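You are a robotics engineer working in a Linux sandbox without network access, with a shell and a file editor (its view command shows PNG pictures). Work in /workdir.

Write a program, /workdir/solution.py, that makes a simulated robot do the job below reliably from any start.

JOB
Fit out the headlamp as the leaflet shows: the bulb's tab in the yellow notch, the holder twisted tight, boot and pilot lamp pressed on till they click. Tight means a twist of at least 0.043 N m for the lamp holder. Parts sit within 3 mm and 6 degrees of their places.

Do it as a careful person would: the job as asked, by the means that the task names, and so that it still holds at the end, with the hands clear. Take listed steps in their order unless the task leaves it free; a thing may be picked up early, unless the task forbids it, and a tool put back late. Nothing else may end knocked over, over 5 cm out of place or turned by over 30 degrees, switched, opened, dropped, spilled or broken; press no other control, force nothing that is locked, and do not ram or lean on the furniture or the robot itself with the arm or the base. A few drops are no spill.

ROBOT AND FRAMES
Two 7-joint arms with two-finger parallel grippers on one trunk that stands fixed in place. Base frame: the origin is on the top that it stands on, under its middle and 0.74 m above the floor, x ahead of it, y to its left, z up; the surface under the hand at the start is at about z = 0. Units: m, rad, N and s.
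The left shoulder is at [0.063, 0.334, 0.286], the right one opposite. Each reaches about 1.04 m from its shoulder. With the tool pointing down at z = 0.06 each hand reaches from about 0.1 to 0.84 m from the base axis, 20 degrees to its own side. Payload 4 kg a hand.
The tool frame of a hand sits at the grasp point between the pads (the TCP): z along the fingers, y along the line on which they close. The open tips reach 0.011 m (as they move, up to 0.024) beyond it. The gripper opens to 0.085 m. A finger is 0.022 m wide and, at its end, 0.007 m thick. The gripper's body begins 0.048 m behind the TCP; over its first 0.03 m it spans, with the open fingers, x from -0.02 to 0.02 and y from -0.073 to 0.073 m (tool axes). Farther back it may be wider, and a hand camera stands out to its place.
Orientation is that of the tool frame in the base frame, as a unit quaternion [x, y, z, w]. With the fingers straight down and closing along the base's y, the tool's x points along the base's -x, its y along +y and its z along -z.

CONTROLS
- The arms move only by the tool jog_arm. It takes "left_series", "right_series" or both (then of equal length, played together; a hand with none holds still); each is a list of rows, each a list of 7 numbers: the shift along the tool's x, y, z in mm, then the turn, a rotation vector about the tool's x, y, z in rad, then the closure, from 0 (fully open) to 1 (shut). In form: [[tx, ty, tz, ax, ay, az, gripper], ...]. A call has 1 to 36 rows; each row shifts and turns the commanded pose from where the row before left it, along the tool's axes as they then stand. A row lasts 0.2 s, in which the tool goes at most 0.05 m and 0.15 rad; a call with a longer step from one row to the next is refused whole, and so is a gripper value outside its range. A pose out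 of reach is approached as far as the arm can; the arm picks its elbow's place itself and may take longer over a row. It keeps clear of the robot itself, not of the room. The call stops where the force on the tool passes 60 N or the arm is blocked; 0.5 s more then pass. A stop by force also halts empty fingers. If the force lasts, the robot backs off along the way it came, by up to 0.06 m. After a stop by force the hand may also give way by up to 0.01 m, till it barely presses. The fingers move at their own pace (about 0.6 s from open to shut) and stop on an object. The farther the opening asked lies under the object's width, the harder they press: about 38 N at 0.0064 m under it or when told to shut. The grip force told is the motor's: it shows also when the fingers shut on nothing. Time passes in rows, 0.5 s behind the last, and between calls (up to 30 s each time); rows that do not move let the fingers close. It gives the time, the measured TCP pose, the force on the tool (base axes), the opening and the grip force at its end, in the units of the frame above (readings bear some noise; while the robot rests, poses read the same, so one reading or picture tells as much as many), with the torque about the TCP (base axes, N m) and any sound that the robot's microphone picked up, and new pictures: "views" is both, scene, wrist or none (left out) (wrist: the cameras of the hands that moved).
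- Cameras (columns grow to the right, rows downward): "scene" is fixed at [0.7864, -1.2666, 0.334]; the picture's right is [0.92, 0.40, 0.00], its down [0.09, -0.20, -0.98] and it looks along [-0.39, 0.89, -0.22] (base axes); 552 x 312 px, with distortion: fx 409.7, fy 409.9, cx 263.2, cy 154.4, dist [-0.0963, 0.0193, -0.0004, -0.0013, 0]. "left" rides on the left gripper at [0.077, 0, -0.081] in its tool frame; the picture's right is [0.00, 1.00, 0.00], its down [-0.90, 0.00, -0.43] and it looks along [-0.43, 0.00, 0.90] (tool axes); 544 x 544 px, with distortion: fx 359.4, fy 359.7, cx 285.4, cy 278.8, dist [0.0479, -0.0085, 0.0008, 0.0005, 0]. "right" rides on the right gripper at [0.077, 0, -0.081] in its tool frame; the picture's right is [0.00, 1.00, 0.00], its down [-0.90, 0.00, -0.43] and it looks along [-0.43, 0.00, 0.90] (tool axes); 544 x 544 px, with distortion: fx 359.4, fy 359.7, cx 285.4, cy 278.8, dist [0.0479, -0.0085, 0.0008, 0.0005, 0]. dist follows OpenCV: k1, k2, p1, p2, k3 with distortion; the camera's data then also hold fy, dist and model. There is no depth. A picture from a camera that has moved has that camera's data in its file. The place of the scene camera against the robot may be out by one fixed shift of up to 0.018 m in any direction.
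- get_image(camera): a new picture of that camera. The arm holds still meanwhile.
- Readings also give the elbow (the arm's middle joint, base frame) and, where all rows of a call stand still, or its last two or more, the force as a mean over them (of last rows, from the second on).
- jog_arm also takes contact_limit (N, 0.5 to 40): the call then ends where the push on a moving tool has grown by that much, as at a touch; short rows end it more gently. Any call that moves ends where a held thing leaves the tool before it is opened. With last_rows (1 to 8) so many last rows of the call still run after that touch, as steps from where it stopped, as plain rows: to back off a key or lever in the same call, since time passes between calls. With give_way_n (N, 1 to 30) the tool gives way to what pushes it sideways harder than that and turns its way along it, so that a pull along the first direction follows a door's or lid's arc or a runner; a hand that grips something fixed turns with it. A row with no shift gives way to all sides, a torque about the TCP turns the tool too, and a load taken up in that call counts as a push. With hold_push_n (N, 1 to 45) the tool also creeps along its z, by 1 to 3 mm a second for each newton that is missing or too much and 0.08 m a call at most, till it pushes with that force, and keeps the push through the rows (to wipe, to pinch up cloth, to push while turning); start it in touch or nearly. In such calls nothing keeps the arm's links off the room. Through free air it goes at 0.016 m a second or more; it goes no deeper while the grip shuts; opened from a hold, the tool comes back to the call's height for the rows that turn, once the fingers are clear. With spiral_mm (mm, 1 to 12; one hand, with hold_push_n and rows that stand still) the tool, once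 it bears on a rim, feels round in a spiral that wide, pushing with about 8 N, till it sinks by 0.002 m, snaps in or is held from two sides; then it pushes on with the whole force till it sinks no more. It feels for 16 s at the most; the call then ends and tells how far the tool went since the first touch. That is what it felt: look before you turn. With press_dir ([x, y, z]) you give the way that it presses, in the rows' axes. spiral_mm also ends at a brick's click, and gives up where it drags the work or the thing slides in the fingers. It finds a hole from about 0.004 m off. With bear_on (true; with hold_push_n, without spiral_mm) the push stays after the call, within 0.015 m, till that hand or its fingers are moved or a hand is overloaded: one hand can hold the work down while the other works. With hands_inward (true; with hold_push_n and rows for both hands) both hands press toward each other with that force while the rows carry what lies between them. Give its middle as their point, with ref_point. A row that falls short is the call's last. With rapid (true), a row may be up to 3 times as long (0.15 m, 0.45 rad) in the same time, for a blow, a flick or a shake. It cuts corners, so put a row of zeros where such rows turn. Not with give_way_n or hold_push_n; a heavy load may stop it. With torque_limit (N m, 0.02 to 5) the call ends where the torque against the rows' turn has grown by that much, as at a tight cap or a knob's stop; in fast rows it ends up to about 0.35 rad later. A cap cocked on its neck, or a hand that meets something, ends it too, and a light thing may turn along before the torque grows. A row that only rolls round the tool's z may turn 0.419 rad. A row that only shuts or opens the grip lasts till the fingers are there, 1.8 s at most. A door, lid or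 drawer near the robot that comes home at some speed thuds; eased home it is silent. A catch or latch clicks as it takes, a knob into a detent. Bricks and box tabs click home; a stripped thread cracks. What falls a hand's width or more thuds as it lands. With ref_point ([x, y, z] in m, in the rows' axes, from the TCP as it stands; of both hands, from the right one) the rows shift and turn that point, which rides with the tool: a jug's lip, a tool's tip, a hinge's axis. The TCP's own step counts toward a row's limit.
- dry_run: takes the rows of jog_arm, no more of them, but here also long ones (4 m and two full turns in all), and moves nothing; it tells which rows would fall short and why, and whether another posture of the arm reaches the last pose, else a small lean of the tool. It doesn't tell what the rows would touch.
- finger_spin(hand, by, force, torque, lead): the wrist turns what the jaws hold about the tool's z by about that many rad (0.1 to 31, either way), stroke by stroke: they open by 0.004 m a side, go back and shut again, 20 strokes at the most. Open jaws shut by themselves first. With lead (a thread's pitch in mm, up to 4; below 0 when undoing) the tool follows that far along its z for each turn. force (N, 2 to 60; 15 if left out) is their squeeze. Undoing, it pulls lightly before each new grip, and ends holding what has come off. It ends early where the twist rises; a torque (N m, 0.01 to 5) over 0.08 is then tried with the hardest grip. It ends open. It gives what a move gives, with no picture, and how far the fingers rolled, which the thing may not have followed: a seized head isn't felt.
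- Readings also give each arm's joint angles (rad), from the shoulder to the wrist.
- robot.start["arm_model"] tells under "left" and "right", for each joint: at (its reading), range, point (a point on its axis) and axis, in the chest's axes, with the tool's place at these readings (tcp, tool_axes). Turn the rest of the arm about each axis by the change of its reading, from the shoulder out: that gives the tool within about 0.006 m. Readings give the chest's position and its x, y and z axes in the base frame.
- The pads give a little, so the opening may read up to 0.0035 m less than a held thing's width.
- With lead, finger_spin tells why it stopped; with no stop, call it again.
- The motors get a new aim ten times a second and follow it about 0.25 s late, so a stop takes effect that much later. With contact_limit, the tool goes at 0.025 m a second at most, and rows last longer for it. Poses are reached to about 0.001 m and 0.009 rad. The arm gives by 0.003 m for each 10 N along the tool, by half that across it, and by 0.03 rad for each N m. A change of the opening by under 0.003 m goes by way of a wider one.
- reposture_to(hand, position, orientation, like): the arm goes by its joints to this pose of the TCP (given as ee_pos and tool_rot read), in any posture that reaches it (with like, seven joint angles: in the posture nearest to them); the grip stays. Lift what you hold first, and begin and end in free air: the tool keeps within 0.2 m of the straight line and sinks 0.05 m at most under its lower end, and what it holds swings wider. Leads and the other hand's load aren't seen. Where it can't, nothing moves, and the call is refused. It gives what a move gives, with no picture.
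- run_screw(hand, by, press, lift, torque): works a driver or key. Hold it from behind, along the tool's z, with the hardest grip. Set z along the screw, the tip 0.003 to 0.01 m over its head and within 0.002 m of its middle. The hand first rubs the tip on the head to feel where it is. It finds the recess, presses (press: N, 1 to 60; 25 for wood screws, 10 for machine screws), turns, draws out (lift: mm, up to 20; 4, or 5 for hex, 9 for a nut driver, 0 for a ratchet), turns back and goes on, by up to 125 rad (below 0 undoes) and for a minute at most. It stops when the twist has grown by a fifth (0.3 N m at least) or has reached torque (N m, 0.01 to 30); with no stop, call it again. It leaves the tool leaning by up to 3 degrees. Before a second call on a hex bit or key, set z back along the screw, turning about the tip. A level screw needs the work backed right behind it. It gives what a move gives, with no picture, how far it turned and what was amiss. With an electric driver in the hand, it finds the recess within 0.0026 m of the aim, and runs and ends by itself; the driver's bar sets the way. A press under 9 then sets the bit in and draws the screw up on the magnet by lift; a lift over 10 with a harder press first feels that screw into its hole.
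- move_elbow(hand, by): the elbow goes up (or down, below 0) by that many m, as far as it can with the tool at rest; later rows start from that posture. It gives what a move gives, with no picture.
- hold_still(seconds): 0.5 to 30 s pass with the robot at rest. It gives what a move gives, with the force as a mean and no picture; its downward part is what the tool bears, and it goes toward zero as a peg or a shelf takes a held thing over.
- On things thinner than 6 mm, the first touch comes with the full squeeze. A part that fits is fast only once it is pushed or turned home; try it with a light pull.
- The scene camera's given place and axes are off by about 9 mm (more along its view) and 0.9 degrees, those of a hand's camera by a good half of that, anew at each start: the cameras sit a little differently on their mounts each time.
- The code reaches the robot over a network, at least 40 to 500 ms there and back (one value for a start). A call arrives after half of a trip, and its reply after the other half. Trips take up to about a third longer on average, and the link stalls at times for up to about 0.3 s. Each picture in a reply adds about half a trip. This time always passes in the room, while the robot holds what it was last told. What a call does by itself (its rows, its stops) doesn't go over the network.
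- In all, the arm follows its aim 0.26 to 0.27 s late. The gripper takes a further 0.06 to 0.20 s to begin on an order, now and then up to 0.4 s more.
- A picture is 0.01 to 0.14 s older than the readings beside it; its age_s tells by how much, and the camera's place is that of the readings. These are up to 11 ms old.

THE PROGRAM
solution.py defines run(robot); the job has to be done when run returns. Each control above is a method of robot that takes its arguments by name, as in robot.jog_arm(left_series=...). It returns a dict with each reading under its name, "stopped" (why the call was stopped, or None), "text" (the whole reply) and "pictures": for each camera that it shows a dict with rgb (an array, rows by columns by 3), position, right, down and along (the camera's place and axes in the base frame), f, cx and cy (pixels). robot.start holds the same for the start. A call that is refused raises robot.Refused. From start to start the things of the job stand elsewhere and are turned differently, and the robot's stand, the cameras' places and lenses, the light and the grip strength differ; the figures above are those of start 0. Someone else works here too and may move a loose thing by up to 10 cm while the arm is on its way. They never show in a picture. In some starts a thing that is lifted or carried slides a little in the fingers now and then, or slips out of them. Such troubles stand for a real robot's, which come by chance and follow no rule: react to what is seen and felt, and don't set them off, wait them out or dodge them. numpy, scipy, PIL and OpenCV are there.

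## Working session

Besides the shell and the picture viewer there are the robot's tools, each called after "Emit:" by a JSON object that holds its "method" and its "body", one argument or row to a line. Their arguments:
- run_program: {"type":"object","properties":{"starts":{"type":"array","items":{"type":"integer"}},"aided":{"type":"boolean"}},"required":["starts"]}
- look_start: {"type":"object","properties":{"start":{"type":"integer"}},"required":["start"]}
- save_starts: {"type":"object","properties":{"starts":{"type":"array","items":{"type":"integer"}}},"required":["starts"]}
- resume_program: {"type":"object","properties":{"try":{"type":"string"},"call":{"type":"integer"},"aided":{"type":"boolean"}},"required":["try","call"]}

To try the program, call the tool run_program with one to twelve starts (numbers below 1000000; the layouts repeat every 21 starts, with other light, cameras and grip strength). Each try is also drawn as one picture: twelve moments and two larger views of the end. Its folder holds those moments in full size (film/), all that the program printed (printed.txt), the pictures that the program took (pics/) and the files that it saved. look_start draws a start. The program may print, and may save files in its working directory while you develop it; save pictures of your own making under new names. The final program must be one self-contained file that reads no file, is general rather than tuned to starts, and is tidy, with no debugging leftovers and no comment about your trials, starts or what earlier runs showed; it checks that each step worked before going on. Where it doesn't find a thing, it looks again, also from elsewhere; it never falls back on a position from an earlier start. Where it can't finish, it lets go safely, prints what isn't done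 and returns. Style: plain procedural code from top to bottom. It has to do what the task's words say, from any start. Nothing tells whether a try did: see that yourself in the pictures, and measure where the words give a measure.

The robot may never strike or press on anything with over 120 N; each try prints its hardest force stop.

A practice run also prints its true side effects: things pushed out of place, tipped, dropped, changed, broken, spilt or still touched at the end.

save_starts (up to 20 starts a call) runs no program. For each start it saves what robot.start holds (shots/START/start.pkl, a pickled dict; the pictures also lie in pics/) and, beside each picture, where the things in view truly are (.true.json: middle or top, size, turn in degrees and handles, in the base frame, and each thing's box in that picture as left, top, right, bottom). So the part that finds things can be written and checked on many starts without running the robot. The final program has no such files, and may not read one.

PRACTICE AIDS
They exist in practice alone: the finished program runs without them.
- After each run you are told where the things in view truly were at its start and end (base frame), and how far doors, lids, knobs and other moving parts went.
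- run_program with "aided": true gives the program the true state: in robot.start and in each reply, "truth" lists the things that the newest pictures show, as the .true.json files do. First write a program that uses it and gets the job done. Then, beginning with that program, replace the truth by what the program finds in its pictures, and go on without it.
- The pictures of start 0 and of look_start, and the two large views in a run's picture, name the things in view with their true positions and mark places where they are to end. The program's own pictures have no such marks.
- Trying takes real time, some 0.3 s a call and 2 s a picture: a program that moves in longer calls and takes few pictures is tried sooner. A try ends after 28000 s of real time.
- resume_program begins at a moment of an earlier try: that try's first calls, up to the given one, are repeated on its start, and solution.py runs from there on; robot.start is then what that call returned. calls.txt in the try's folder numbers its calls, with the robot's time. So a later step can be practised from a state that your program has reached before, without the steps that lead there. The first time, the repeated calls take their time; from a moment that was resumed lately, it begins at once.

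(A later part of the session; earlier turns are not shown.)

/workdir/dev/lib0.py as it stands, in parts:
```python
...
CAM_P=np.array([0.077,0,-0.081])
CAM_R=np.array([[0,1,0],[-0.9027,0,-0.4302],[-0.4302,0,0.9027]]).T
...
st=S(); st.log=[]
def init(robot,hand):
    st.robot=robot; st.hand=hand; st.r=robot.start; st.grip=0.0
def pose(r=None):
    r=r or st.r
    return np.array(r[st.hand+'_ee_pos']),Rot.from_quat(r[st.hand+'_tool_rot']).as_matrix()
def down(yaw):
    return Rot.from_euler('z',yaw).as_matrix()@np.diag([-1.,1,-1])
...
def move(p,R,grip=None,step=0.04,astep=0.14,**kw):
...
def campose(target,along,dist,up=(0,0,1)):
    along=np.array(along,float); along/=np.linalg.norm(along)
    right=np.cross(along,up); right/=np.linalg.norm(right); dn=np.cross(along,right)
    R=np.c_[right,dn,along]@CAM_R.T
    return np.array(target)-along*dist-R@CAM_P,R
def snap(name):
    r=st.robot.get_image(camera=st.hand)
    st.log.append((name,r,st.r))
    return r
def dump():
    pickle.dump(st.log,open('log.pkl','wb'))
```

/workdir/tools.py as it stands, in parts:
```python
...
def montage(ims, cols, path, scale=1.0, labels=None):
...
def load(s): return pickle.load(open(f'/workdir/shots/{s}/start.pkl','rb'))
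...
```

```bash
cd /workdir; ls -R runs/004_start0 | head -70; cat runs/004_start0/calls.txt | cut -c1-200; python3 -c "
from tools import *
L=pickle.load(open('runs/004_start0/log.pkl','rb'))
print(L[0][2].keys(), L[0][2]['right_tool_rot'], L[0][2]['right_ee_pos'])
print(L[0][1]['taken'])
montage([r['pictures']['right']['rgb'][::-1,::-1] for n,r,_ in L[1:]],3,'tmp/a.png',1.2)
"
```

```text
runs/004_start0:
calls.txt
film
film.png
log.pkl
pics
printed.txt
solution.py

runs/004_start0/film:
00_0s.png
01_0s.png
02_6s.png
03_6s.png
04_6s.png
05_6s.png
06_13s.png
07_13s.png
08_13s.png
09_13s.png
10_14s.png
11_14s.png

runs/004_start0/pics:
000_left.json
000_left.png
000_right.json
000_right.png
000_scene.json
000_scene.png
002_right.json
002_right.png
004_right.json
004_right.png
007_right.json
007_right.png
009_right.json
009_right.png
011_right.json
011_right.png
014_right.json
014_right.png
016_right.json
016_right.png
1 3.0 s jog_arm
2 3.2 s get_image
3 4.8 s jog_arm
4 4.9 s get_image
5 6.3 s jog_arm
6 6.4 s get_image
7 8.6 s jog_arm
8 8.7 s get_image
9 10.2 s jog_arm
10 10.3 s get_image
11 12.6 s jog_arm
12 12.7 s get_image
13 14.0 s jog_arm
14 14.2 s get_image
dict_keys(['stopped', 'text', 'time_s', 'left_ee_pos', 'left_tool_rot', 'left_ft_force', 'left_ft_torque', 'left_opening', 'left_gripper_force', 'left_joint angles', 'left_elbow', 'right_ee_pos', 'right_tool_rot', 'right_ft_force', 'right_ft_torque', 'right_opening', 'right_gripper_force', 'right_joint angles', 'right_elbow', "right joints allow a turn about the tool's z of", 'chest position', 'chest axes', 'truth', 'pictures']) [-0.359, 0.918, 0.06, 0.158] [0.5051, -0.3261, 0.2944]
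```

View /workdir/tmp/a.png

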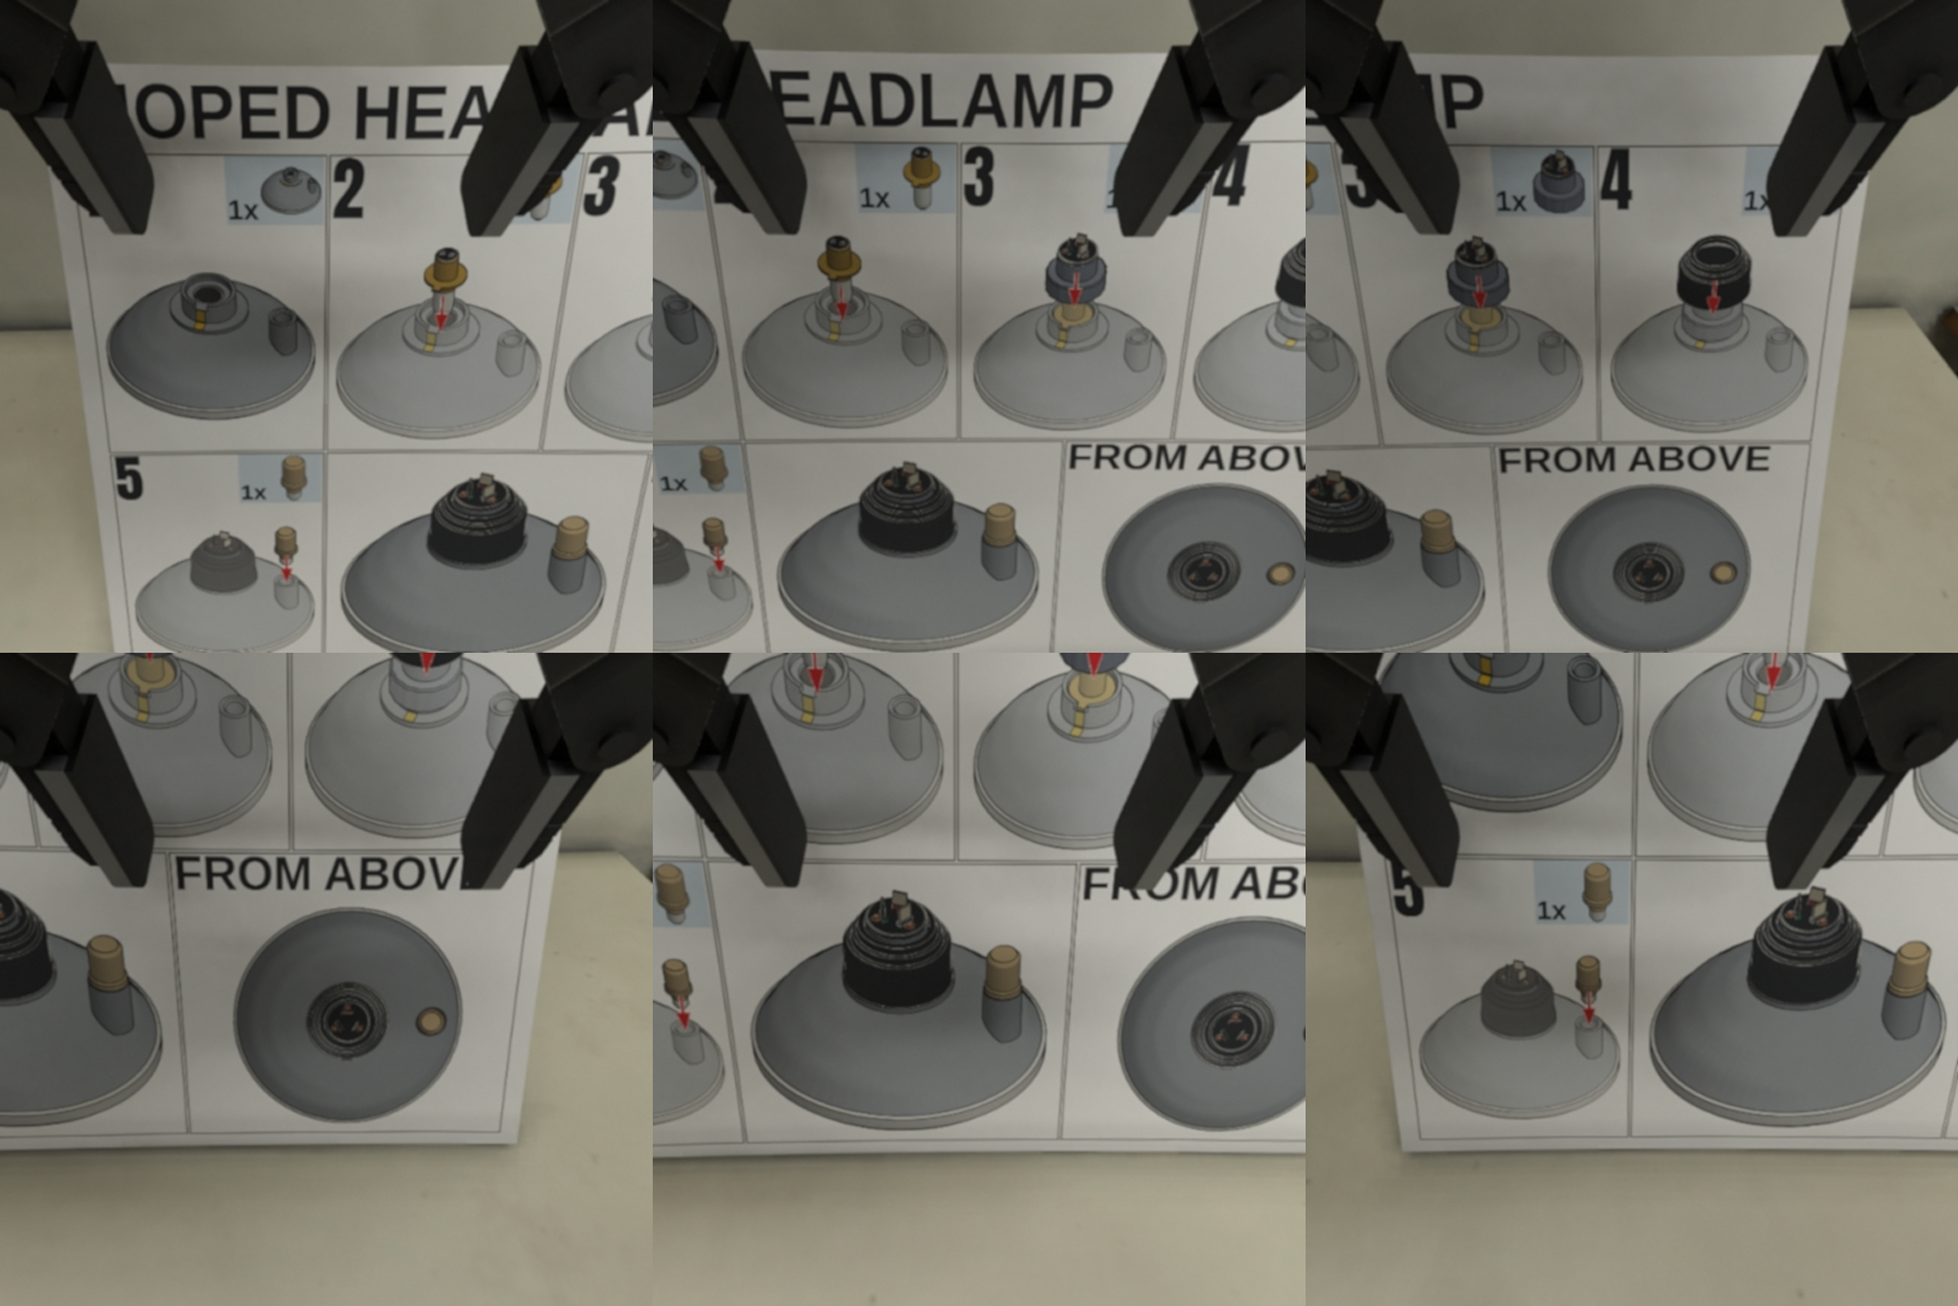

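```bash
cd /workdir; python3 -c "
from tools import *
from scipy.spatial.transform import Rotation as Rot
L=pickle.load(open('runs/004_start0/log.pkl','rb'))
for n,r,s in L:
    p=r['pictures']['right']; R=Rot.from_quat(s['right_tool_rot']).as_matrix()
    C=np.c_[p['right'],p['down'],p['along']]
    print(np.round(R.T@(p['position']-s['right_ee_pos'])*1000,2), np.round(R.T@C,4).T.ravel())
"
cat > dev/e1.py <<'E'
def run(robot):
    init(robot,'right')
    T={t['name']:t for t in robot.start['truth']}
    def look(name,c,elev,az,d):
        al=np.array([np.cos(az)*np.cos(elev),np.sin(az)*np.cos(elev),-np.sin(elev)])
        p,R=campose(c,al,d,up=(-np.cos(az),-np.sin(az),0))
        print(name,p)
        if st.r['right_ee_pos'][2]<0.14 and name[-1]=='0':
            q,Q=pose(); move([q[0],q[1],0.16],Q); move([p[0],p[1],0.16],R)
        move(p,R); snap(name)
    h=np.array(T['headlamp']['centre']); h[2]=0.06
    az=np.radians(-45)
    look('h0',h,np.radians(90),az,0.15)
    look('h1',h,np.radians(65),az,0.15)
    look('h2',h,np.radians(40),az,0.15)
    look('h3',h,np.radians(45),az+1.2,0.15)
    for nm,az in [('lamp holder',-45),('dust boot',-45),('pilot lamp',-45),('headlamp bulb',0)]:
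        c=np.array(T[nm]['centre']); az=np.radians(az)
        look(nm+'0',c,np.radians(88),az,0.16)
        look(nm+'1',c,np.radians(55),az,0.15)
        look(nm+'2',c+[0,0,0.02],np.radians(30),az,0.17)
    dump()
E
cat dev/lib0.py dev/e1.py > solution.py
```

```text
[ 76.23   0.72 -80.7 ] [-4.000e-04  1.000e+00  8.000e-04 -9.036e-01 -0.000e+00 -4.285e-01
 -4.285e-01 -9.000e-04  9.035e-01]
[ 76.52   0.68 -80.8 ] [ 1.100e-03  1.000e+00  7.000e-04 -9.022e-01  1.300e-03 -4.313e-01
 -4.312e-01 -1.000e-04  9.022e-01]
[ 76.04   1.23 -80.47] [-2.300e-03  1.000e+00 -7.000e-04 -9.044e-01 -2.500e-03 -4.267e-01
 -4.266e-01 -3.000e-04  9.044e-01]
[ 76.13   1.06 -80.83] [-2.000e-04  9.999e-01  2.400e-03 -9.028e-01  8.000e-04 -4.302e-01
 -4.302e-01 -2.300e-03  9.027e-01]
[ 76.04   1.11 -80.72] [-8.000e-04  1.000e+00  2.400e-03 -9.035e-01  4.000e-04 -4.284e-01
 -4.285e-01 -2.400e-03  9.036e-01]
[ 75.29   0.69 -80.69] [-1.000e-04  1.000e+00  1.800e-03 -9.034e-01  6.000e-04 -4.289e-01
 -4.289e-01 -1.800e-03  9.033e-01]
[ 76.22   0.29 -80.74] [-8.000e-04  1.000e+00 -8.000e-04 -9.034e-01 -1.000e-03 -4.287e-01
 -4.287e-01  3.000e-04  9.035e-01]
```

Emit:
{"method": "run_program", "body": {
  "starts": [0],
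  "aided": true
}}

```text
start 0: the program ran to its end; ended at 42 s after 40 calls; force stops 0; side effects: none; picture: runs/005_start0/film.png
truly, at the start (base frame, m): headlamp middle [0.479, -0.502, 0.036], turned -48.0 degrees; headlamp bulb middle [0.354, -0.269, 0.026], turned 102.0 degrees; lamp holder middle [0.626, -0.691, 0.02], turned -9.0 degrees; dust boot middle [0.682, -0.61, 0.015], turned -43.0 degrees; pilot lamp middle [0.324, -0.538, 0.019], turned -86.0 degrees; lamp block middle [0.311, -0.382, 0.02], turned -45.0 degrees; leaflet middle [0.604, -0.235, 0.133], turned -47.0 degrees
truly, at the end (base frame, m): headlamp middle [0.479, -0.502, 0.036], turned -48.0 degrees; headlamp bulb middle [0.354, -0.269, 0.026], turned 102.0 degrees; lamp holder middle [0.626, -0.691, 0.02], turned -9.0 degrees; dust boot middle [0.682, -0.61, 0.015], turned -43.0 degrees; pilot lamp middle [0.324, -0.538, 0.019], turned -86.0 degrees; lamp block middle [0.311, -0.382, 0.02], turned -45.0 degrees; leaflet middle [0.604, -0.235, 0.133], turned -47.0 degrees; grey work t-shirt middle [0.081, -0.172, 0.044]
0.0022 0.0001 0.0008] None F [-0.1, -0.3, -0.2] t 8.3
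lamp holder0 [ 0.64916802 -0.71416802  0.07493283]
move err mm [ 0.1 -0.2  0.2] rot [-0.0017 -0.     -0.0027] None F [0.5, -0.1, -0.2] t 9.6
move err mm [-43.07  48.37  -2.1 ] rot [-0.0344 -0.1926  0.2799] None F [0.8, -0.6, -1.2] t 12.8
move err mm [-43.47  48.27  82.17] rot [-0.0325 -0.1934  0.2795] None F [0.6, 0.4, -0.3] t 13.8
lamp holder1 [ 0.62833052 -0.69333052  0.07572387]
move err mm [ 0.47 -2.47  0.28] rot [ 0.0032  0.0021 -0.0072] None F [0.0, -0.7, 0.5] t 15.9
lamp holder2 [ 0.59921241 -0.66421241  0.10189586]
move err mm [ 0.29 -0.09 -0.6 ] rot [-0.0044  0.0005  0.0043] None F [0.0, 0.3, -1.1] t 17.7
dust boot0 [ 0.70516802 -0.63316802  0.06993283]
move err mm [0.  0.4 0.1] rot [0. 0. 0.] None F [0.1, 0.5, -0.4] t 19.0
move err mm [-46.07 -12.13   0.2 ] rot [-0.3035 -0.2998  0.0065] None F [-0.4, -0.3, 0.0] t 21.1
move err mm [-44.67 -12.53  88.37] rot [-0.2956 -0.2982 -0.0009] None F [0.3, -0.3, -0.4] t 22.4
dust boot1 [ 0.68433052 -0.61233052  0.07072387]
move err mm [-0.83 -2.07 -1.02] rot [-0.0027  0.0005  0.0026] None F [-0.2, 1.4, 0.0] t 23.9
dust boot2 [ 0.65521241 -0.58321241  0.09689586]
move err mm [-0.11  0.71  0.7 ] rot [-0.0023  0.001  -0.002 ] None F [-0.4, 0.2, 0.1] t 25.5
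pilot lamp0 [ 0.34716802 -0.56116802  0.07393283]
move err mm [ 1.9  0.3 -0.1] rot [ 0.0018 -0.0007  0.0005] None F [0.9, -0.5, -0.2] t 27.0
move err mm [-0.97  0.07  1.4 ] rot [ 0.0025 -0.0055  0.0005] None F [-0.8, -0.3, -0.3] t 29.2
move err mm [-0.37 -1.03 -0.63] rot [-0.0033  0.008  -0.0013] None F [0.3, 0.3, -1.1] t 30.5
pilot lamp1 [ 0.32633052 -0.54033052  0.07472387]
move err mm [0.87 1.73 0.68] rot [ 0.0058 -0.0053  0.0016] None F [0.9, 0.8, -0.6] t 32.3
pilot lamp2 [ 0.29721241 -0.51121241  0.10089586]
move err mm [ 20.09 -18.89 -18.4 ] rot [0.2154 0.2137 0.0035] None F [-0.5, -0.1, -0.7] t 33.6
headlamp bulb0 [ 0.38676453 -0.269       0.08093283]
move err mm [-0.5 -1.1 -0.8] rot [0. 0. 0.] None F [0.4, -0.1, -0.4] t 34.9
move err mm [ 1.34 -0.6  -0.1 ] rot [0.0024 0.003  0.0016] None F [0.3, 0.0, -0.4] t 37.3
move err mm [-0.06 -1.   -0.83] rot [-0.0008  0.003  -0.0039] None F [-0.3, -0.3, -0.4] t 38.3
headlamp bulb1 [ 0.35729585 -0.269       0.08172387]
move err mm [-1.4   1.4   1.08] rot [-0.0022 -0.0021  0.0018] None F [-0.7, -0.5, -0.7] t 40.2
headlamp bulb2 [ 0.31611662 -0.269       0.10789586]
move err mm [ 34.78   0.7  -21.5 ] rot [-0.005   0.3719  0.0026] None F [0.1, 0.0, -0.6] t 41.5
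```

```bash
cd /workdir; head -12 runs/005_start0/printed.txt; python3 -c "
from tools import *
L=pickle.load(open('runs/005_start0/log.pkl','rb'))
montage([r['pictures']['right']['rgb'][::-1,::-1] for n,r,_ in L[:4]],2,'tmp/a.png',1.6)
montage([r['pictures']['right']['rgb'][::-1,::-1] for n,r,_ in L[4:]],4,'tmp/b.png',0.9)
for n,r,s in L: print(n,s['right_joint angles'], s[\"right joints allow a turn about the tool's z of\"] if \"right joints allow a turn about the tool's z of\" in s else '', [l for l in s['text'].split('\n') if ':' not in l or 'short' in l or 'reach' in l])
"
```

```text
h0 [ 0.50350952 -0.52650952  0.1037559 ]
move err mm [-1.41 -0.19  0.24] rot [-0.0044  0.0024 -0.0004] None F [0.2, 1.1, -0.2] t 2.1
h1 [ 0.48813732 -0.51113732  0.11430498]
move err mm [1.06 0.34 0.6 ] rot [ 0.0019 -0.0027 -0.0031] None F [-0.6, 0.0, -0.3] t 4.0
h2 [ 0.47105293 -0.49405293  0.11467815]
move err mm [-0.15 -0.05 -0.58] rot [-0.0008  0.0029  0.0014] None F [0.9, 0.9, 0.4] t 5.6
h3 [ 0.47311425 -0.5045904   0.11544962]
move err mm [-0.21 -0.21 -0.45] rot [0.0022 0.0001 0.0008] None F [-0.1, -0.3, -0.2] t 8.3
lamp holder0 [ 0.64916802 -0.71416802  0.07493283]
move err mm [ 0.1 -0.2  0.2] rot [-0.0017 -0.     -0.0027] None F [0.5, -0.1, -0.2] t 9.6
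move err mm [-43.07  48.37  -2.1 ] rot [-0.0344 -0.1926  0.2799] None F [0.8, -0.6, -1.2] t 12.8
move err mm [-43.47  48.27  82.17] rot [-0.0325 -0.1934  0.2795] None F [0.6, 0.4, -0.3] t 13.8
h0 [-0.188, 0.995, 0.679, 1.18, -0.571, 1.604, -3.063] [0.175, -6.283] []
h1 [0.169, 0.747, 0.934, 1.737, -0.695, 1.033, -2.909] [0.524, -6.283] []
h2 [0.452, 0.564, 0.941, 2.224, -1.045, 0.3, -2.635] [0.698, -6.283] []
h3 [-0.36, 0.494, 0.33, 2.021, -0.817, 0.639, -1.421] [1.92, -6.283] []
lamp holder0 [-0.56, 1.307, 0.86, 0.056, -0.918, 2.042, -3.049] [0.0, -6.109] ['right hand out of reach, approached as far as the arm can: row 1 (row 1: joint 4, 6, 7 at its end (1 is at the shoulder); short by 0.032 m and 0.105 rad)']
lamp holder1 [-0.138, 1.162, 1.093, 1.098, -1.03, 1.22, -2.847] [0.175, -6.283] []
lamp holder2 [0.115, 0.904, 0.962, 1.805, -1.517, 0.471, -2.19] [0.873, -6.283] []
dust boot0 [-0.173, 1.318, 1.714, 0.668, -1.525, 1.847, -3.061] [0.0, -6.109] ['right hand out of reach, approached as far as the arm can: row 1 (row 1: joint 7 at its end (1 is at the shoulder); short by 0.023 m and 0.105 rad)']
dust boot1 [0.061, 1.466, 1.724, 1.049, -1.587, 1.59, -2.929] [0.0, -5.934] []
dust boot2 [0.44, 1.56, 1.815, 1.724, -1.812, 1.278, -2.63] [0.349, -6.109] []
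pilot lamp0 [-0.003, 1.22, 1.408, 1.705, -0.922, 1.641, -2.304] [0.873, -6.283] []
pilot lamp1 [0.284, 1.051, 1.618, 2.37, -1.335, 1.194, -1.84] [1.222, -6.283] []
pilot lamp2 [0.344, 1.016, 1.682, 2.532, -1.473, 1.14, -1.658] [1.396, -4.712] ['right hand out of reach, approached as far as the arm can: row 2 (row 2: joint 4 at its end (1 is at the shoulder); short by 0.01 m and 0.087 rad)']
headlamp bulb0 [0.794, 0.956, 1.122, 1.838, -0.728, 1.374, -2.498] [0.0, -6.283] []
headlamp bulb1 [1.126, 0.597, 1.237, 2.466, -1.182, 0.609, -2.087] [1.047, -6.283] []
headlamp bulb2 [1.021, 0.433, 0.988, 2.532, -1.236, 0.349, -2.082] [0.873, -6.283] ['right hand out of reach, approached as far as the arm can: row 1 (row 1: joint 4 at its end (1 is at the shoulder); short by 0.005 m and 0.052 rad)']
```

View /workdir/tmp/a.png

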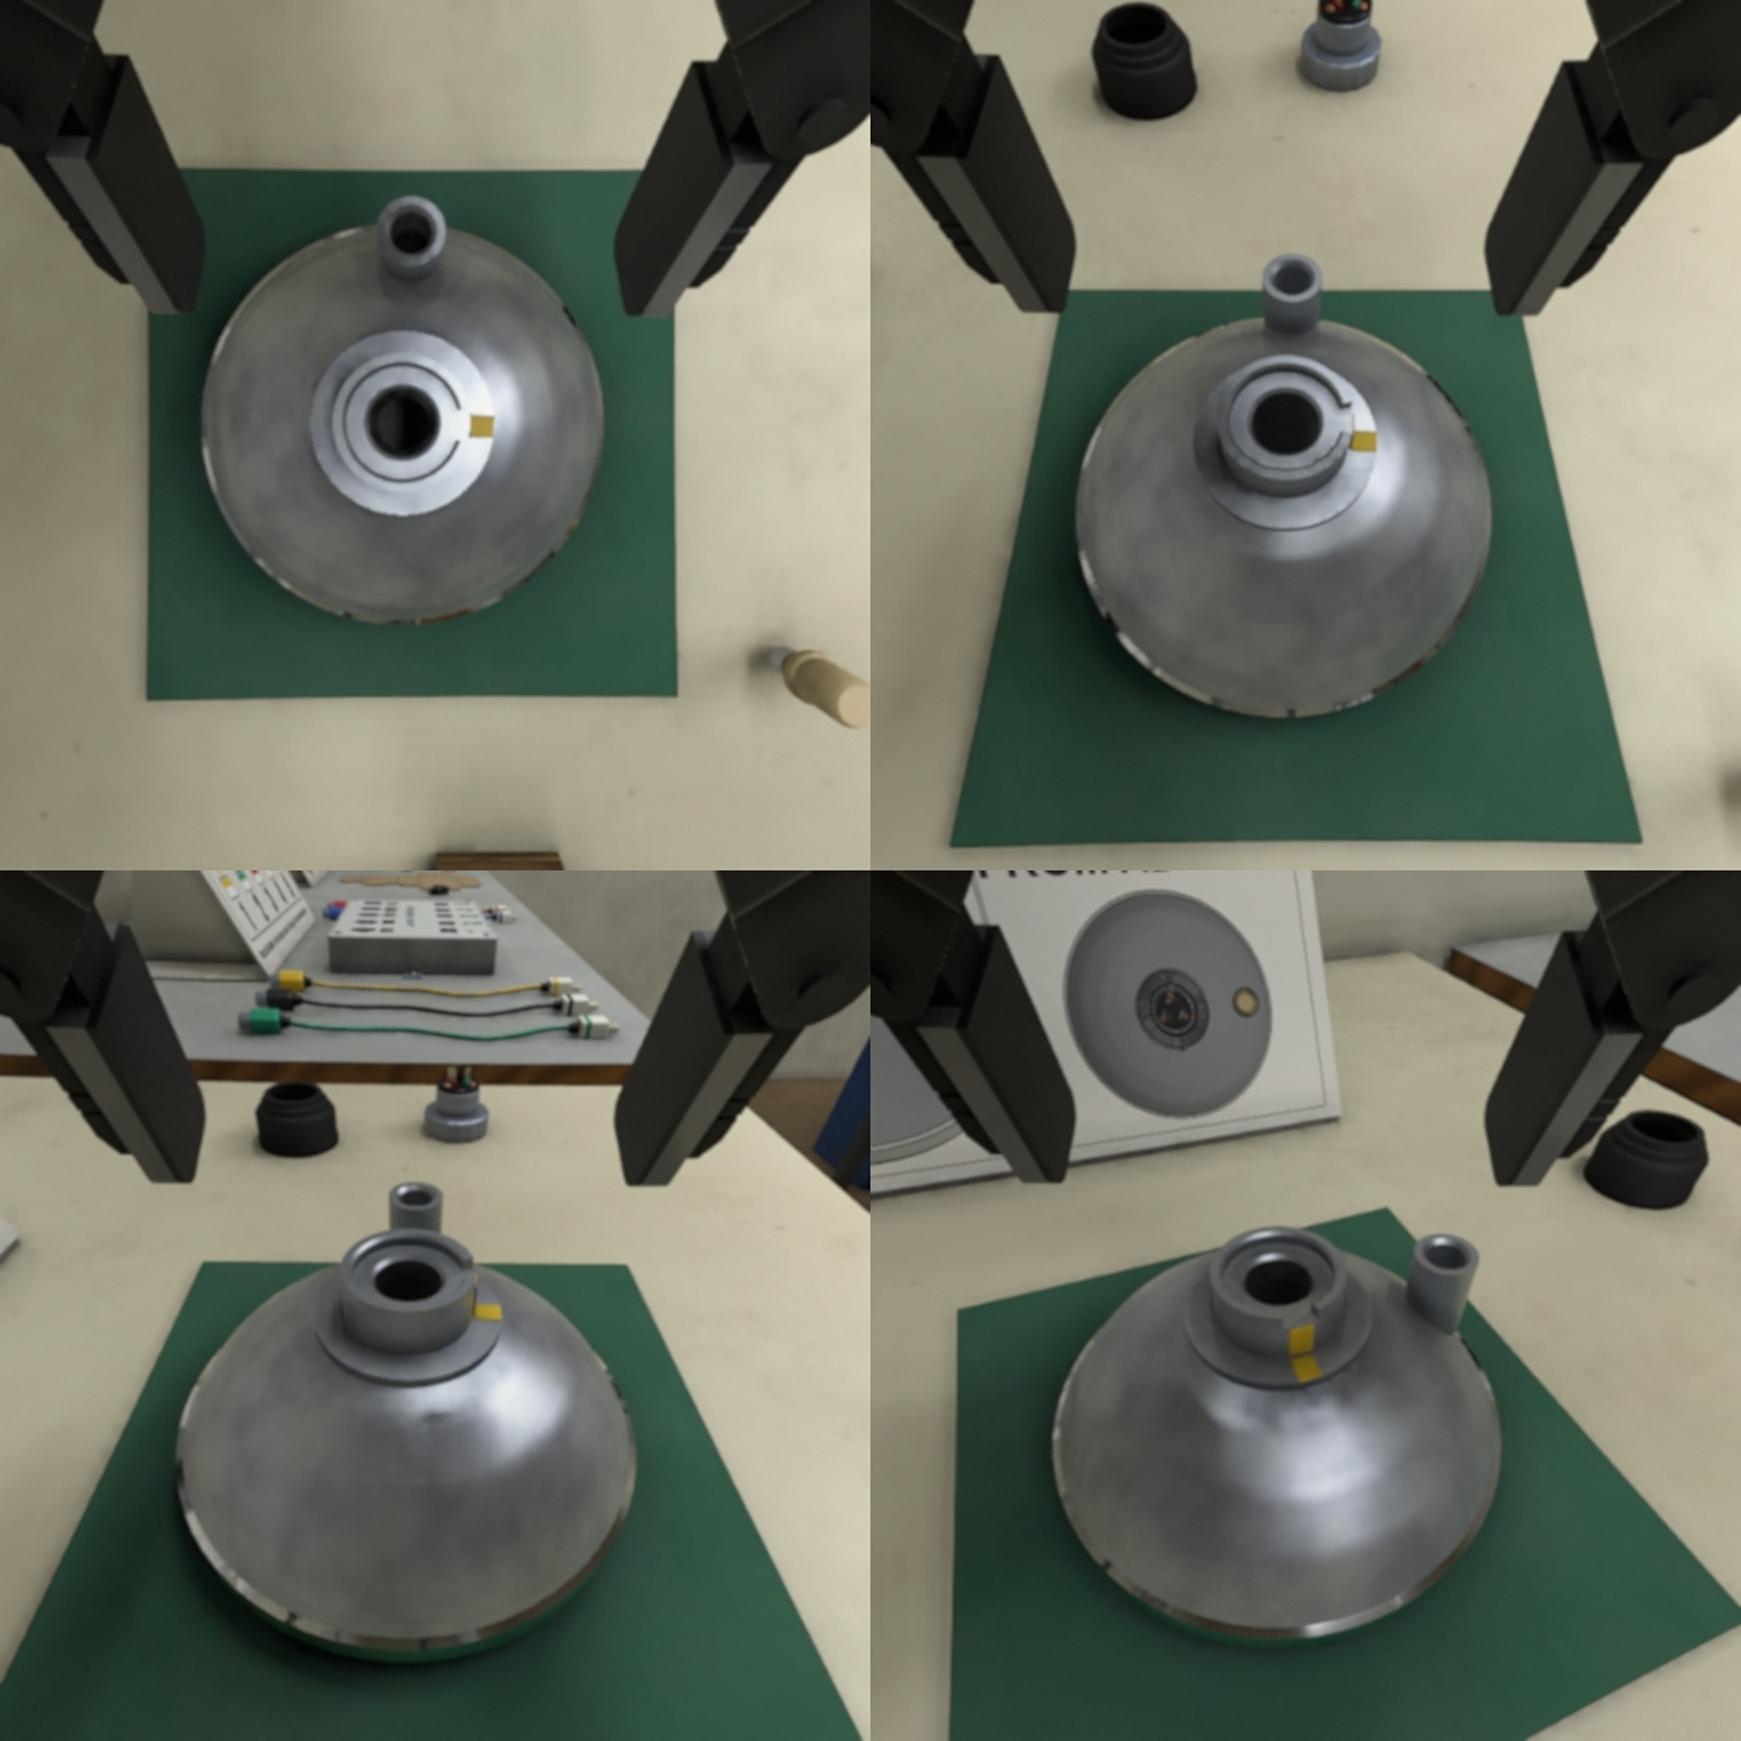

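View /workdir/tmp/b.png

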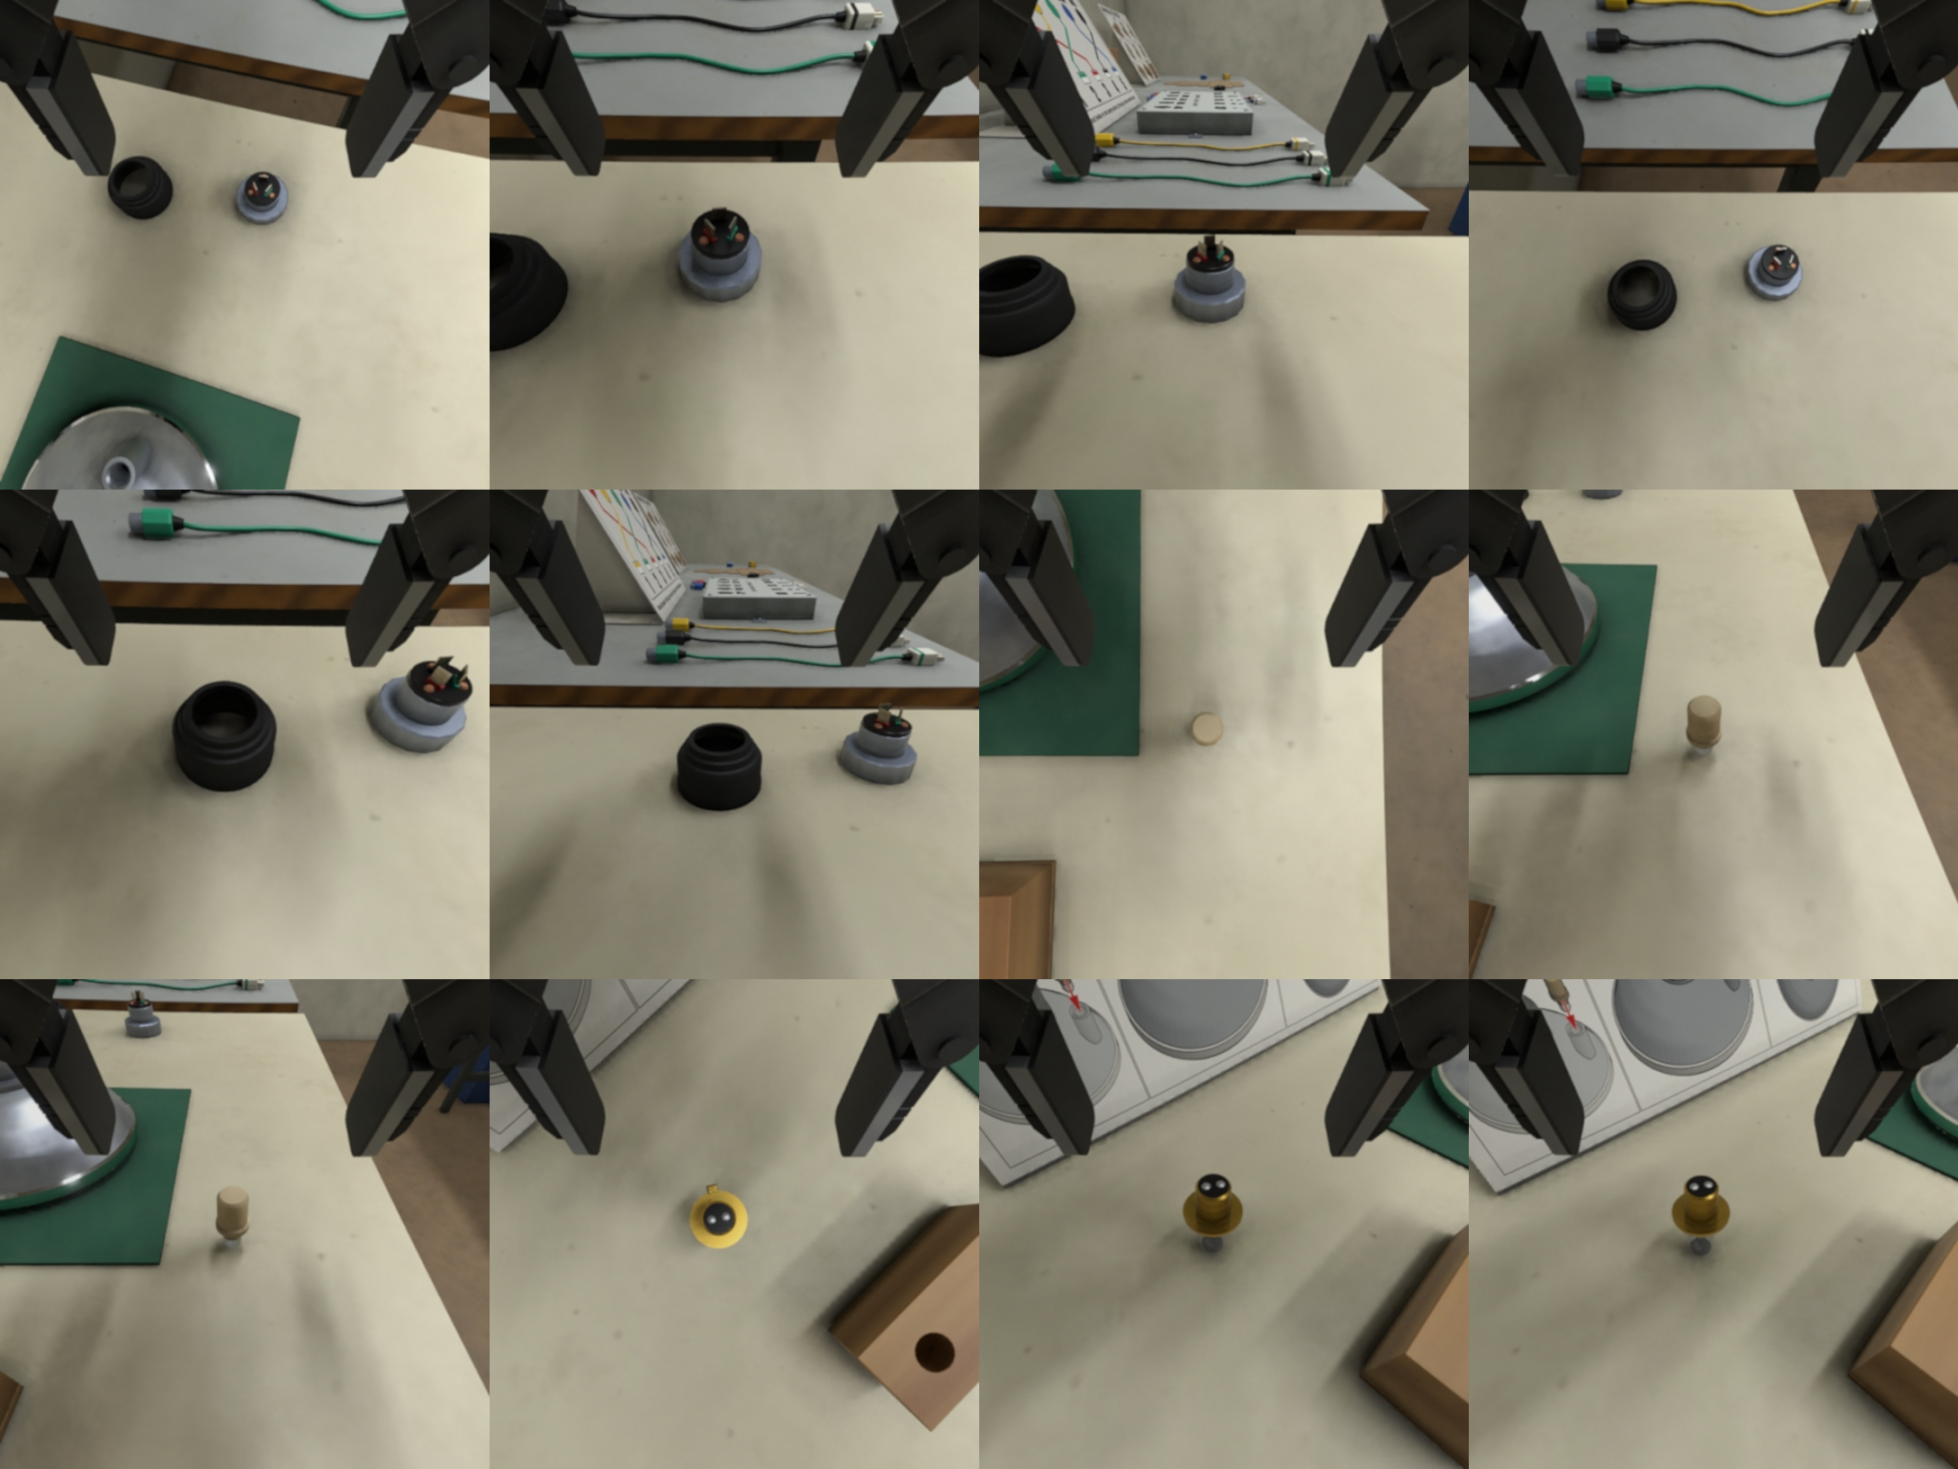

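```bash
cd /workdir; cat >> dev/lib0.py <<'E'
def base_xy(): return np.array([0.06,-0.33 if st.hand=='right' else 0.33])
def azim(p): d=np.array(p[:2])-base_xy(); return math.atan2(d[1],d[0])
def yaw_of(R):
    # twist about vertical
    q=Rot.from_matrix(R@np.diag([-1.,1,-1])).as_quat()
    return 2*math.atan2(q[2],q[3])
def wrapto(a,lo): return (a-lo)%(2*np.pi)+lo
def ori(yaw,pitch=0,roll=0):
    return Rot.from_euler('ZYX',[yaw,pitch,roll]).as_matrix()@np.diag([-1.,1,-1])
def path_rows(p0,R0,p,R,grip,step=0.04,astep=0.14):
    y0=yaw_of(R0); j7=st.r[st.hand+'_joint angles'][6]*(1 if st.hand=='right' else -1)
    y0=wrapto(y0,azim(p0)+j7)
    y1=wrapto(yaw_of(R),azim(p))
    l0=Rot.from_matrix(down(y0).T@R0).as_rotvec(); l1=Rot.from_matrix(down(y1).T@R).as_rotvec()
    n=max(1,int(math.ceil(max(np.linalg.norm(p-p0)/step,math.hypot(y1-y0,np.linalg.norm(l1-l0))/astep))))
    rows=[];Rc=R0
    for i in range(1,n+1):
        t=i/n; Rn=down(y0+(y1-y0)*t)@Rot.from_rotvec(l0+(l1-l0)*t).as_matrix()
        rows.append([float(v) for v in [*(Rc.T@(p-p0)/n*1000),*Rot.from_matrix(Rc.T@Rn).as_rotvec(),grip]]); Rc=Rn
    return rows
rows_to=path_rows
def view(target,yaw,pitch,d,roll=0):
    R=ori(yaw,pitch,roll); C=R@CAM_R
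    return np.array(target)-C[:,2]*d-R@CAM_P,R
E
cat > dev/e1.py <<'E'
def run(robot):
    init(robot,'right')
    T={t['name']:t for t in robot.start['truth']}
    h=np.array(T['headlamp']['centre']); h[2]=0.04
    az=azim(h); rng=np.random.default_rng(0)
    move([h[0],h[1],0.22],down(az+0.6))
    for k,yw in enumerate(np.linspace(0.5,5.8,24)):
        p,R=view(h+rng.uniform(-0.02,0.02,3),az+yw,rng.uniform(-0.1,0.45),rng.uniform(0.21,0.28),rng.uniform(-0.2,0.2))
        move(p,R); a=pose()[0]
        if k%4==0:
            snap('a%d'%k)
            st.r=robot.hold_still(seconds=1.0); print('  settle',np.round((pose()[0]-a)*1000,2))
        snap('c%d'%k); print('  ',st.r['right_joint angles'])
    dump()
E
cat dev/lib0.py dev/e1.py > solution.py
```

```text
(no output)
```

Emit:
{"method": "run_program", "body": {
  "starts": [0,6],
  "aided": true
}}

```text
start 0: the program ran to its end; ended at 50 s after 61 calls; force stops 0; side effects: none; picture: runs/006_start0/film.png
truly, at the start (base frame, m): headlamp middle [0.479, -0.502, 0.036], turned -48.0 degrees; headlamp bulb middle [0.354, -0.269, 0.026], turned 102.0 degrees; lamp holder middle [0.626, -0.691, 0.02], turned -9.0 degrees; dust boot middle [0.682, -0.61, 0.015], turned -43.0 degrees; pilot lamp middle [0.324, -0.538, 0.019], turned -86.0 degrees; lamp block middle [0.311, -0.382, 0.02], turned -45.0 degrees; leaflet middle [0.604, -0.235, 0.133], turned -47.0 degrees
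truly, at the end (base frame, m): headlamp middle [0.479, -0.502, 0.036], turned -48.0 degrees; headlamp bulb middle [0.354, -0.269, 0.026], turned 102.0 degrees; lamp holder middle [0.626, -0.691, 0.02], turned -9.0 degrees; dust boot middle [0.682, -0.61, 0.015], turned -43.0 degrees; pilot lamp middle [0.324, -0.538, 0.019], turned -86.0 degrees; leaflet middle [0.604, -0.235, 0.133], turned -47.0 degrees; lamp block middle [0.311, -0.382, 0.02], turned -45.0 degrees
.136, 0.482, -0.077, 1.848, 0.574, 0.86, -1.759]
move err mm [ 1.21  0.16 -0.06] rot [-0.0045  0.0016  0.0007] None F [-0.4, 0.1, -0.5] t 20.6
  settle [-0.2 -0.1  0.1]
   [-1.086, 0.41, -0.712, 1.796, 0.204, 0.892, -0.867]
move err mm [-0.59  0.43  0.75] rot [0.0042 0.0078 0.0075] None F [0.1, 0.3, -0.7] t 23.9
   [-0.887, 0.321, -0.548, 2.173, 0.546, 0.363, -1.009]
move err mm [-0.74  0.63  0.12] rot [-0.0036 -0.0029 -0.0008] None F [0.2, -0.1, 0.4] t 25.4
   [-0.672, 0.473, -0.527, 1.908, 0.613, 0.747, -0.967]
move err mm [-0.75 -3.08 -1.58] rot [ 0.0018 -0.0052 -0.0019] None F [-0.8, 0.9, 0.8] t 26.9
   [-0.607, 0.663, -0.635, 1.504, 0.541, 1.243, -0.654]
move err mm [1.49 1.52 0.86] rot [-0.0041  0.004  -0.0043] None F [0.3, -0.1, -0.2] t 28.1
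  settle [ 0.2 -0.2  0. ]
   [-0.611, 0.497, -0.679, 1.773, 0.649, 0.997, -0.648]
move err mm [ 1.1   0.27 -0.03] rot [-0.0034  0.0032  0.0027] None F [0.5, -0.5, -1.3] t 31.3
   [-0.883, 0.515, -0.848, 1.791, 0.627, 0.897, -0.279]
move err mm [-1.46 -0.2  -0.15] rot [ 0.0066 -0.0078 -0.0021] None F [-0.9, 0.4, 0.1] t 32.7
   [-1.333, 0.452, -1.016, 2.211, 0.665, 0.337, 0.023]
move err mm [0.81 1.11 1.23] rot [-0.005   0.0043  0.0051] None F [0.5, -0.4, 0.0] t 34.0
   [-1.304, 0.428, -1.141, 2.122, 0.656, 0.496, 0.143]
move err mm [ 0.09 -0.09 -0.31] rot [ 0.0082 -0.0001  0.0004] None F [0.1, 0.1, 0.6] t 35.7
  settle [0.1 0.  0.4]
   [-1.436, 0.867, -1.361, 1.744, 0.574, 1.066, 0.66]
move err mm [ 0.23  0.92 -1.18] rot [-0.0006 -0.0048 -0.0035] None F [0.2, 0.1, 0.2] t 39.1
   [-1.241, 0.681, -1.237, 1.97, 0.822, 0.798, 0.482]
move err mm [-0.24 -1.27 -0.32] rot [ 0.0036  0.0028 -0.0015] None F [0.3, 0.0, -0.5] t 40.8
   [-0.77, 0.855, -1.03, 1.354, 0.66, 1.531, 0.846]
move err mm [-0.62 -0.34 -0.59] rot [-0.0057 -0.0015  0.0034] None F [0.3, 0.7, 0.0] t 42.1
   [-0.735, 0.855, -1.072, 1.297, 0.712, 1.583, 1.051]
move err mm [0.01 0.83 1.22] rot [ 0.0041 -0.0046  0.0016] None F [-0.6, -0.3, 0.3] t 43.7
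  settle [0.1 0.  0. ]
   [-1.077, 0.955, -1.251, 1.419, 0.677, 1.471, 1.438]
move err mm [ 0.5   0.32 -0.42] rot [-0.0029  0.0015 -0.0012] None F [0.3, 0.0, -0.4] t 47.1
   [-1.087, 0.883, -1.286, 1.639, 0.82, 1.283, 1.466]
move err mm [ 0.08 -1.28 -0.32] rot [ 0.0067 -0.0014  0.0003] None F [0.0, 0.4, 0.2] t 48.4
   [-1.148, 0.922, -1.388, 1.588, 0.773, 1.381, 1.733]
move err mm [-0.45  0.6   0.12] rot [-0.0035  0.0017 -0.0007] None F [0.9, 0.0, 0.1] t 49.9
   [-0.84, 1.016, -1.278, 1.201, 0.808, 1.758, 2.009]

start 6: the program ran to its end; ended at 44 s after 61 calls; force stops 0; side effects: none; picture: runs/006_start6/film.png
truly, at the start (base frame, m): headlamp middle [0.473, -0.51, 0.036], turned -46.0 degrees; headlamp bulb middle [0.417, -0.335, 0.026], turned 105.0 degrees; lamp holder middle [0.567, -0.629, 0.02], turned 177.0 degrees; dust boot middle [0.366, -0.617, 0.015], turned -148.0 degrees; pilot lamp middle [0.447, -0.688, 0.019], turned -18.0 degrees; leaflet middle [0.586, -0.229, 0.133], turned -31.0 degrees; lamp block middle [0.311, -0.382, 0.02], turned -45.0 degrees
truly, at the end (base frame, m): headlamp middle [0.473, -0.51, 0.036], turned -46.0 degrees; headlamp bulb middle [0.417, -0.335, 0.026], turned 105.0 degrees; lamp holder middle [0.567, -0.629, 0.02], turned 177.0 degrees; dust boot middle [0.366, -0.617, 0.015], turned -148.0 degrees; pilot lamp middle [0.447, -0.688, 0.019], turned -18.0 degrees; lamp block middle [0.311, -0.382, 0.02], turned -45.0 degrees; leaflet middle [0.586, -0.229, 0.133], turned -31.0 degrees
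, 0.232, 1.862, 0.398, 0.799, -1.592]
move err mm [1.03 1.15 0.24] rot [-0.0022  0.0019 -0.0033] None F [0.3, -0.1, 0.1] t 17.6
  settle [ 0.  -0.1  0.1]
   [-0.862, 0.337, -0.36, 1.812, 0.003, 0.878, -0.686]
move err mm [-1.09 -0.62  0.25] rot [ 0.0022 -0.0028  0.0031] None F [-0.6, -1.0, -0.2] t 20.7
   [-0.698, 0.278, -0.276, 2.199, 0.278, 0.302, -0.747]
move err mm [-0.16 -0.44  0.22] rot [ 0.0004 -0.0041 -0.0025] None F [-0.9, -0.2, 0.5] t 22.0
   [-0.511, 0.428, -0.265, 1.92, 0.436, 0.684, -0.803]
move err mm [ 0.18  0.71 -0.78] rot [0.0002 0.0066 0.0063] None F [0.5, 0.1, 1.1] t 23.4
   [-0.461, 0.604, -0.356, 1.51, 0.375, 1.192, -0.517]
move err mm [ 0.56  0.35 -1.44] rot [-0.0065 -0.0035  0.0014] None F [0.0, 0.0, 0.9] t 24.5
  settle [ 0.2 -0.3  0. ]
   [-0.44, 0.428, -0.384, 1.803, 0.494, 0.901, -0.51]
move err mm [-0.35  1.38  1.37] rot [-0.0033 -0.0001  0.0003] None F [-0.1, -0.4, -0.5] t 27.3
   [-0.777, 0.44, -0.637, 1.808, 0.475, 0.834, -0.154]
move err mm [ 0.04 -1.29  0.35] rot [ 0.0013 -0.0006 -0.0066] None F [0.0, -0.3, 0.5] t 28.6
   [-1.248, 0.384, -0.859, 2.211, 0.401, 0.3, 0.272]
move err mm [ 0.09  0.62 -0.17] rot [-0.0015  0.0017  0.0025] None F [-0.3, -1.0, 0.6] t 29.8
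   [-1.229, 0.344, -0.967, 2.136, 0.419, 0.429, 0.368]
move err mm [-0.38 -0.17  0.39] rot [ 0.0062 -0.005   0.0035] None F [-0.9, -1.1, -0.2] t 31.1
  settle [ 0.   0.5 -0.1]
   [-1.426, 0.749, -1.197, 1.754, 0.391, 0.991, 0.834]
move err mm [ 0.21 -1.07 -0.98] rot [-0.0013  0.0028 -0.0018] None F [-0.7, -0.1, -0.4] t 34.2
   [-1.19, 0.569, -1.059, 1.974, 0.628, 0.702, 0.66]
move err mm [-0.07 -0.25  0.78] rot [-0.0026 -0.0092  0.0033] None F [0.9, 0.5, 0.3] t 35.7
   [-0.738, 0.773, -0.866, 1.381, 0.55, 1.452, 0.932]
move err mm [ 0.5   0.38 -0.89] rot [ 0.0001  0.0072 -0.0015] None F [-0.2, -0.3, 0.2] t 36.9
   [-0.7, 0.791, -0.906, 1.295, 0.595, 1.529, 1.131]
move err mm [-0.88  0.31  0.02] rot [-0.0017 -0.0089 -0.0041] None F [0.0, 0.2, -0.1] t 38.2
  settle [-0.1 -0.3 -0.2]
   [-1.066, 0.857, -1.084, 1.442, 0.55, 1.386, 1.534]
move err mm [ 0.35 -0.46  0.58] rot [0.0072 0.0018 0.0019] None F [-0.2, -0.1, 0.0] t 41.2
   [-1.075, 0.784, -1.127, 1.641, 0.677, 1.19, 1.592]
move err mm [-0.07  0.5  -0.22] rot [ 0.0006 -0.0061  0.0053] None F [0.7, 0.4, 0.6] t 42.4
   [-1.143, 0.81, -1.234, 1.607, 0.648, 1.281, 1.841]
move err mm [-0.1   0.16 -0.38] rot [-0.0025  0.0073 -0.0053] None F [-0.2, 0.1, -0.7] t 43.7
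   [-0.834, 0.948, -1.131, 1.206, 0.702, 1.695, 2.073]
```

```bash
cd /workdir; python3 -c "
from tools import *
L=pickle.load(open('runs/006_start6/log.pkl','rb'))
montage([r['pictures']['right']['rgb'] for n,r,_ in L if n[0]=='c'],6,'tmp/a.png',0.6)
im=[r['pictures']['right']['rgb'] for n,r,_ in L if n[0]=='c'][3]
print(im[100:110,100:110,1])
"

```

```text
[[175 175 176 178 179 180 181 181 181 182]
 [177 177 177 177 178 181 182 181 180 182]
 [177 177 177 180 179 180 180 182 180 181]
 [178 178 178 180 181 180 180 181 182 183]
 [177 179 178 179 179 180 181 180 181 180]
 [178 176 178 178 180 181 181 182 181 181]
 [177 177 177 178 179 180 181 180 181 182]
 [177 178 178 177 177 178 180 181 180 182]
 [177 177 177 177 178 178 180 180 181 181]
 [177 179 177 177 178 179 180 181 181 181]]
```

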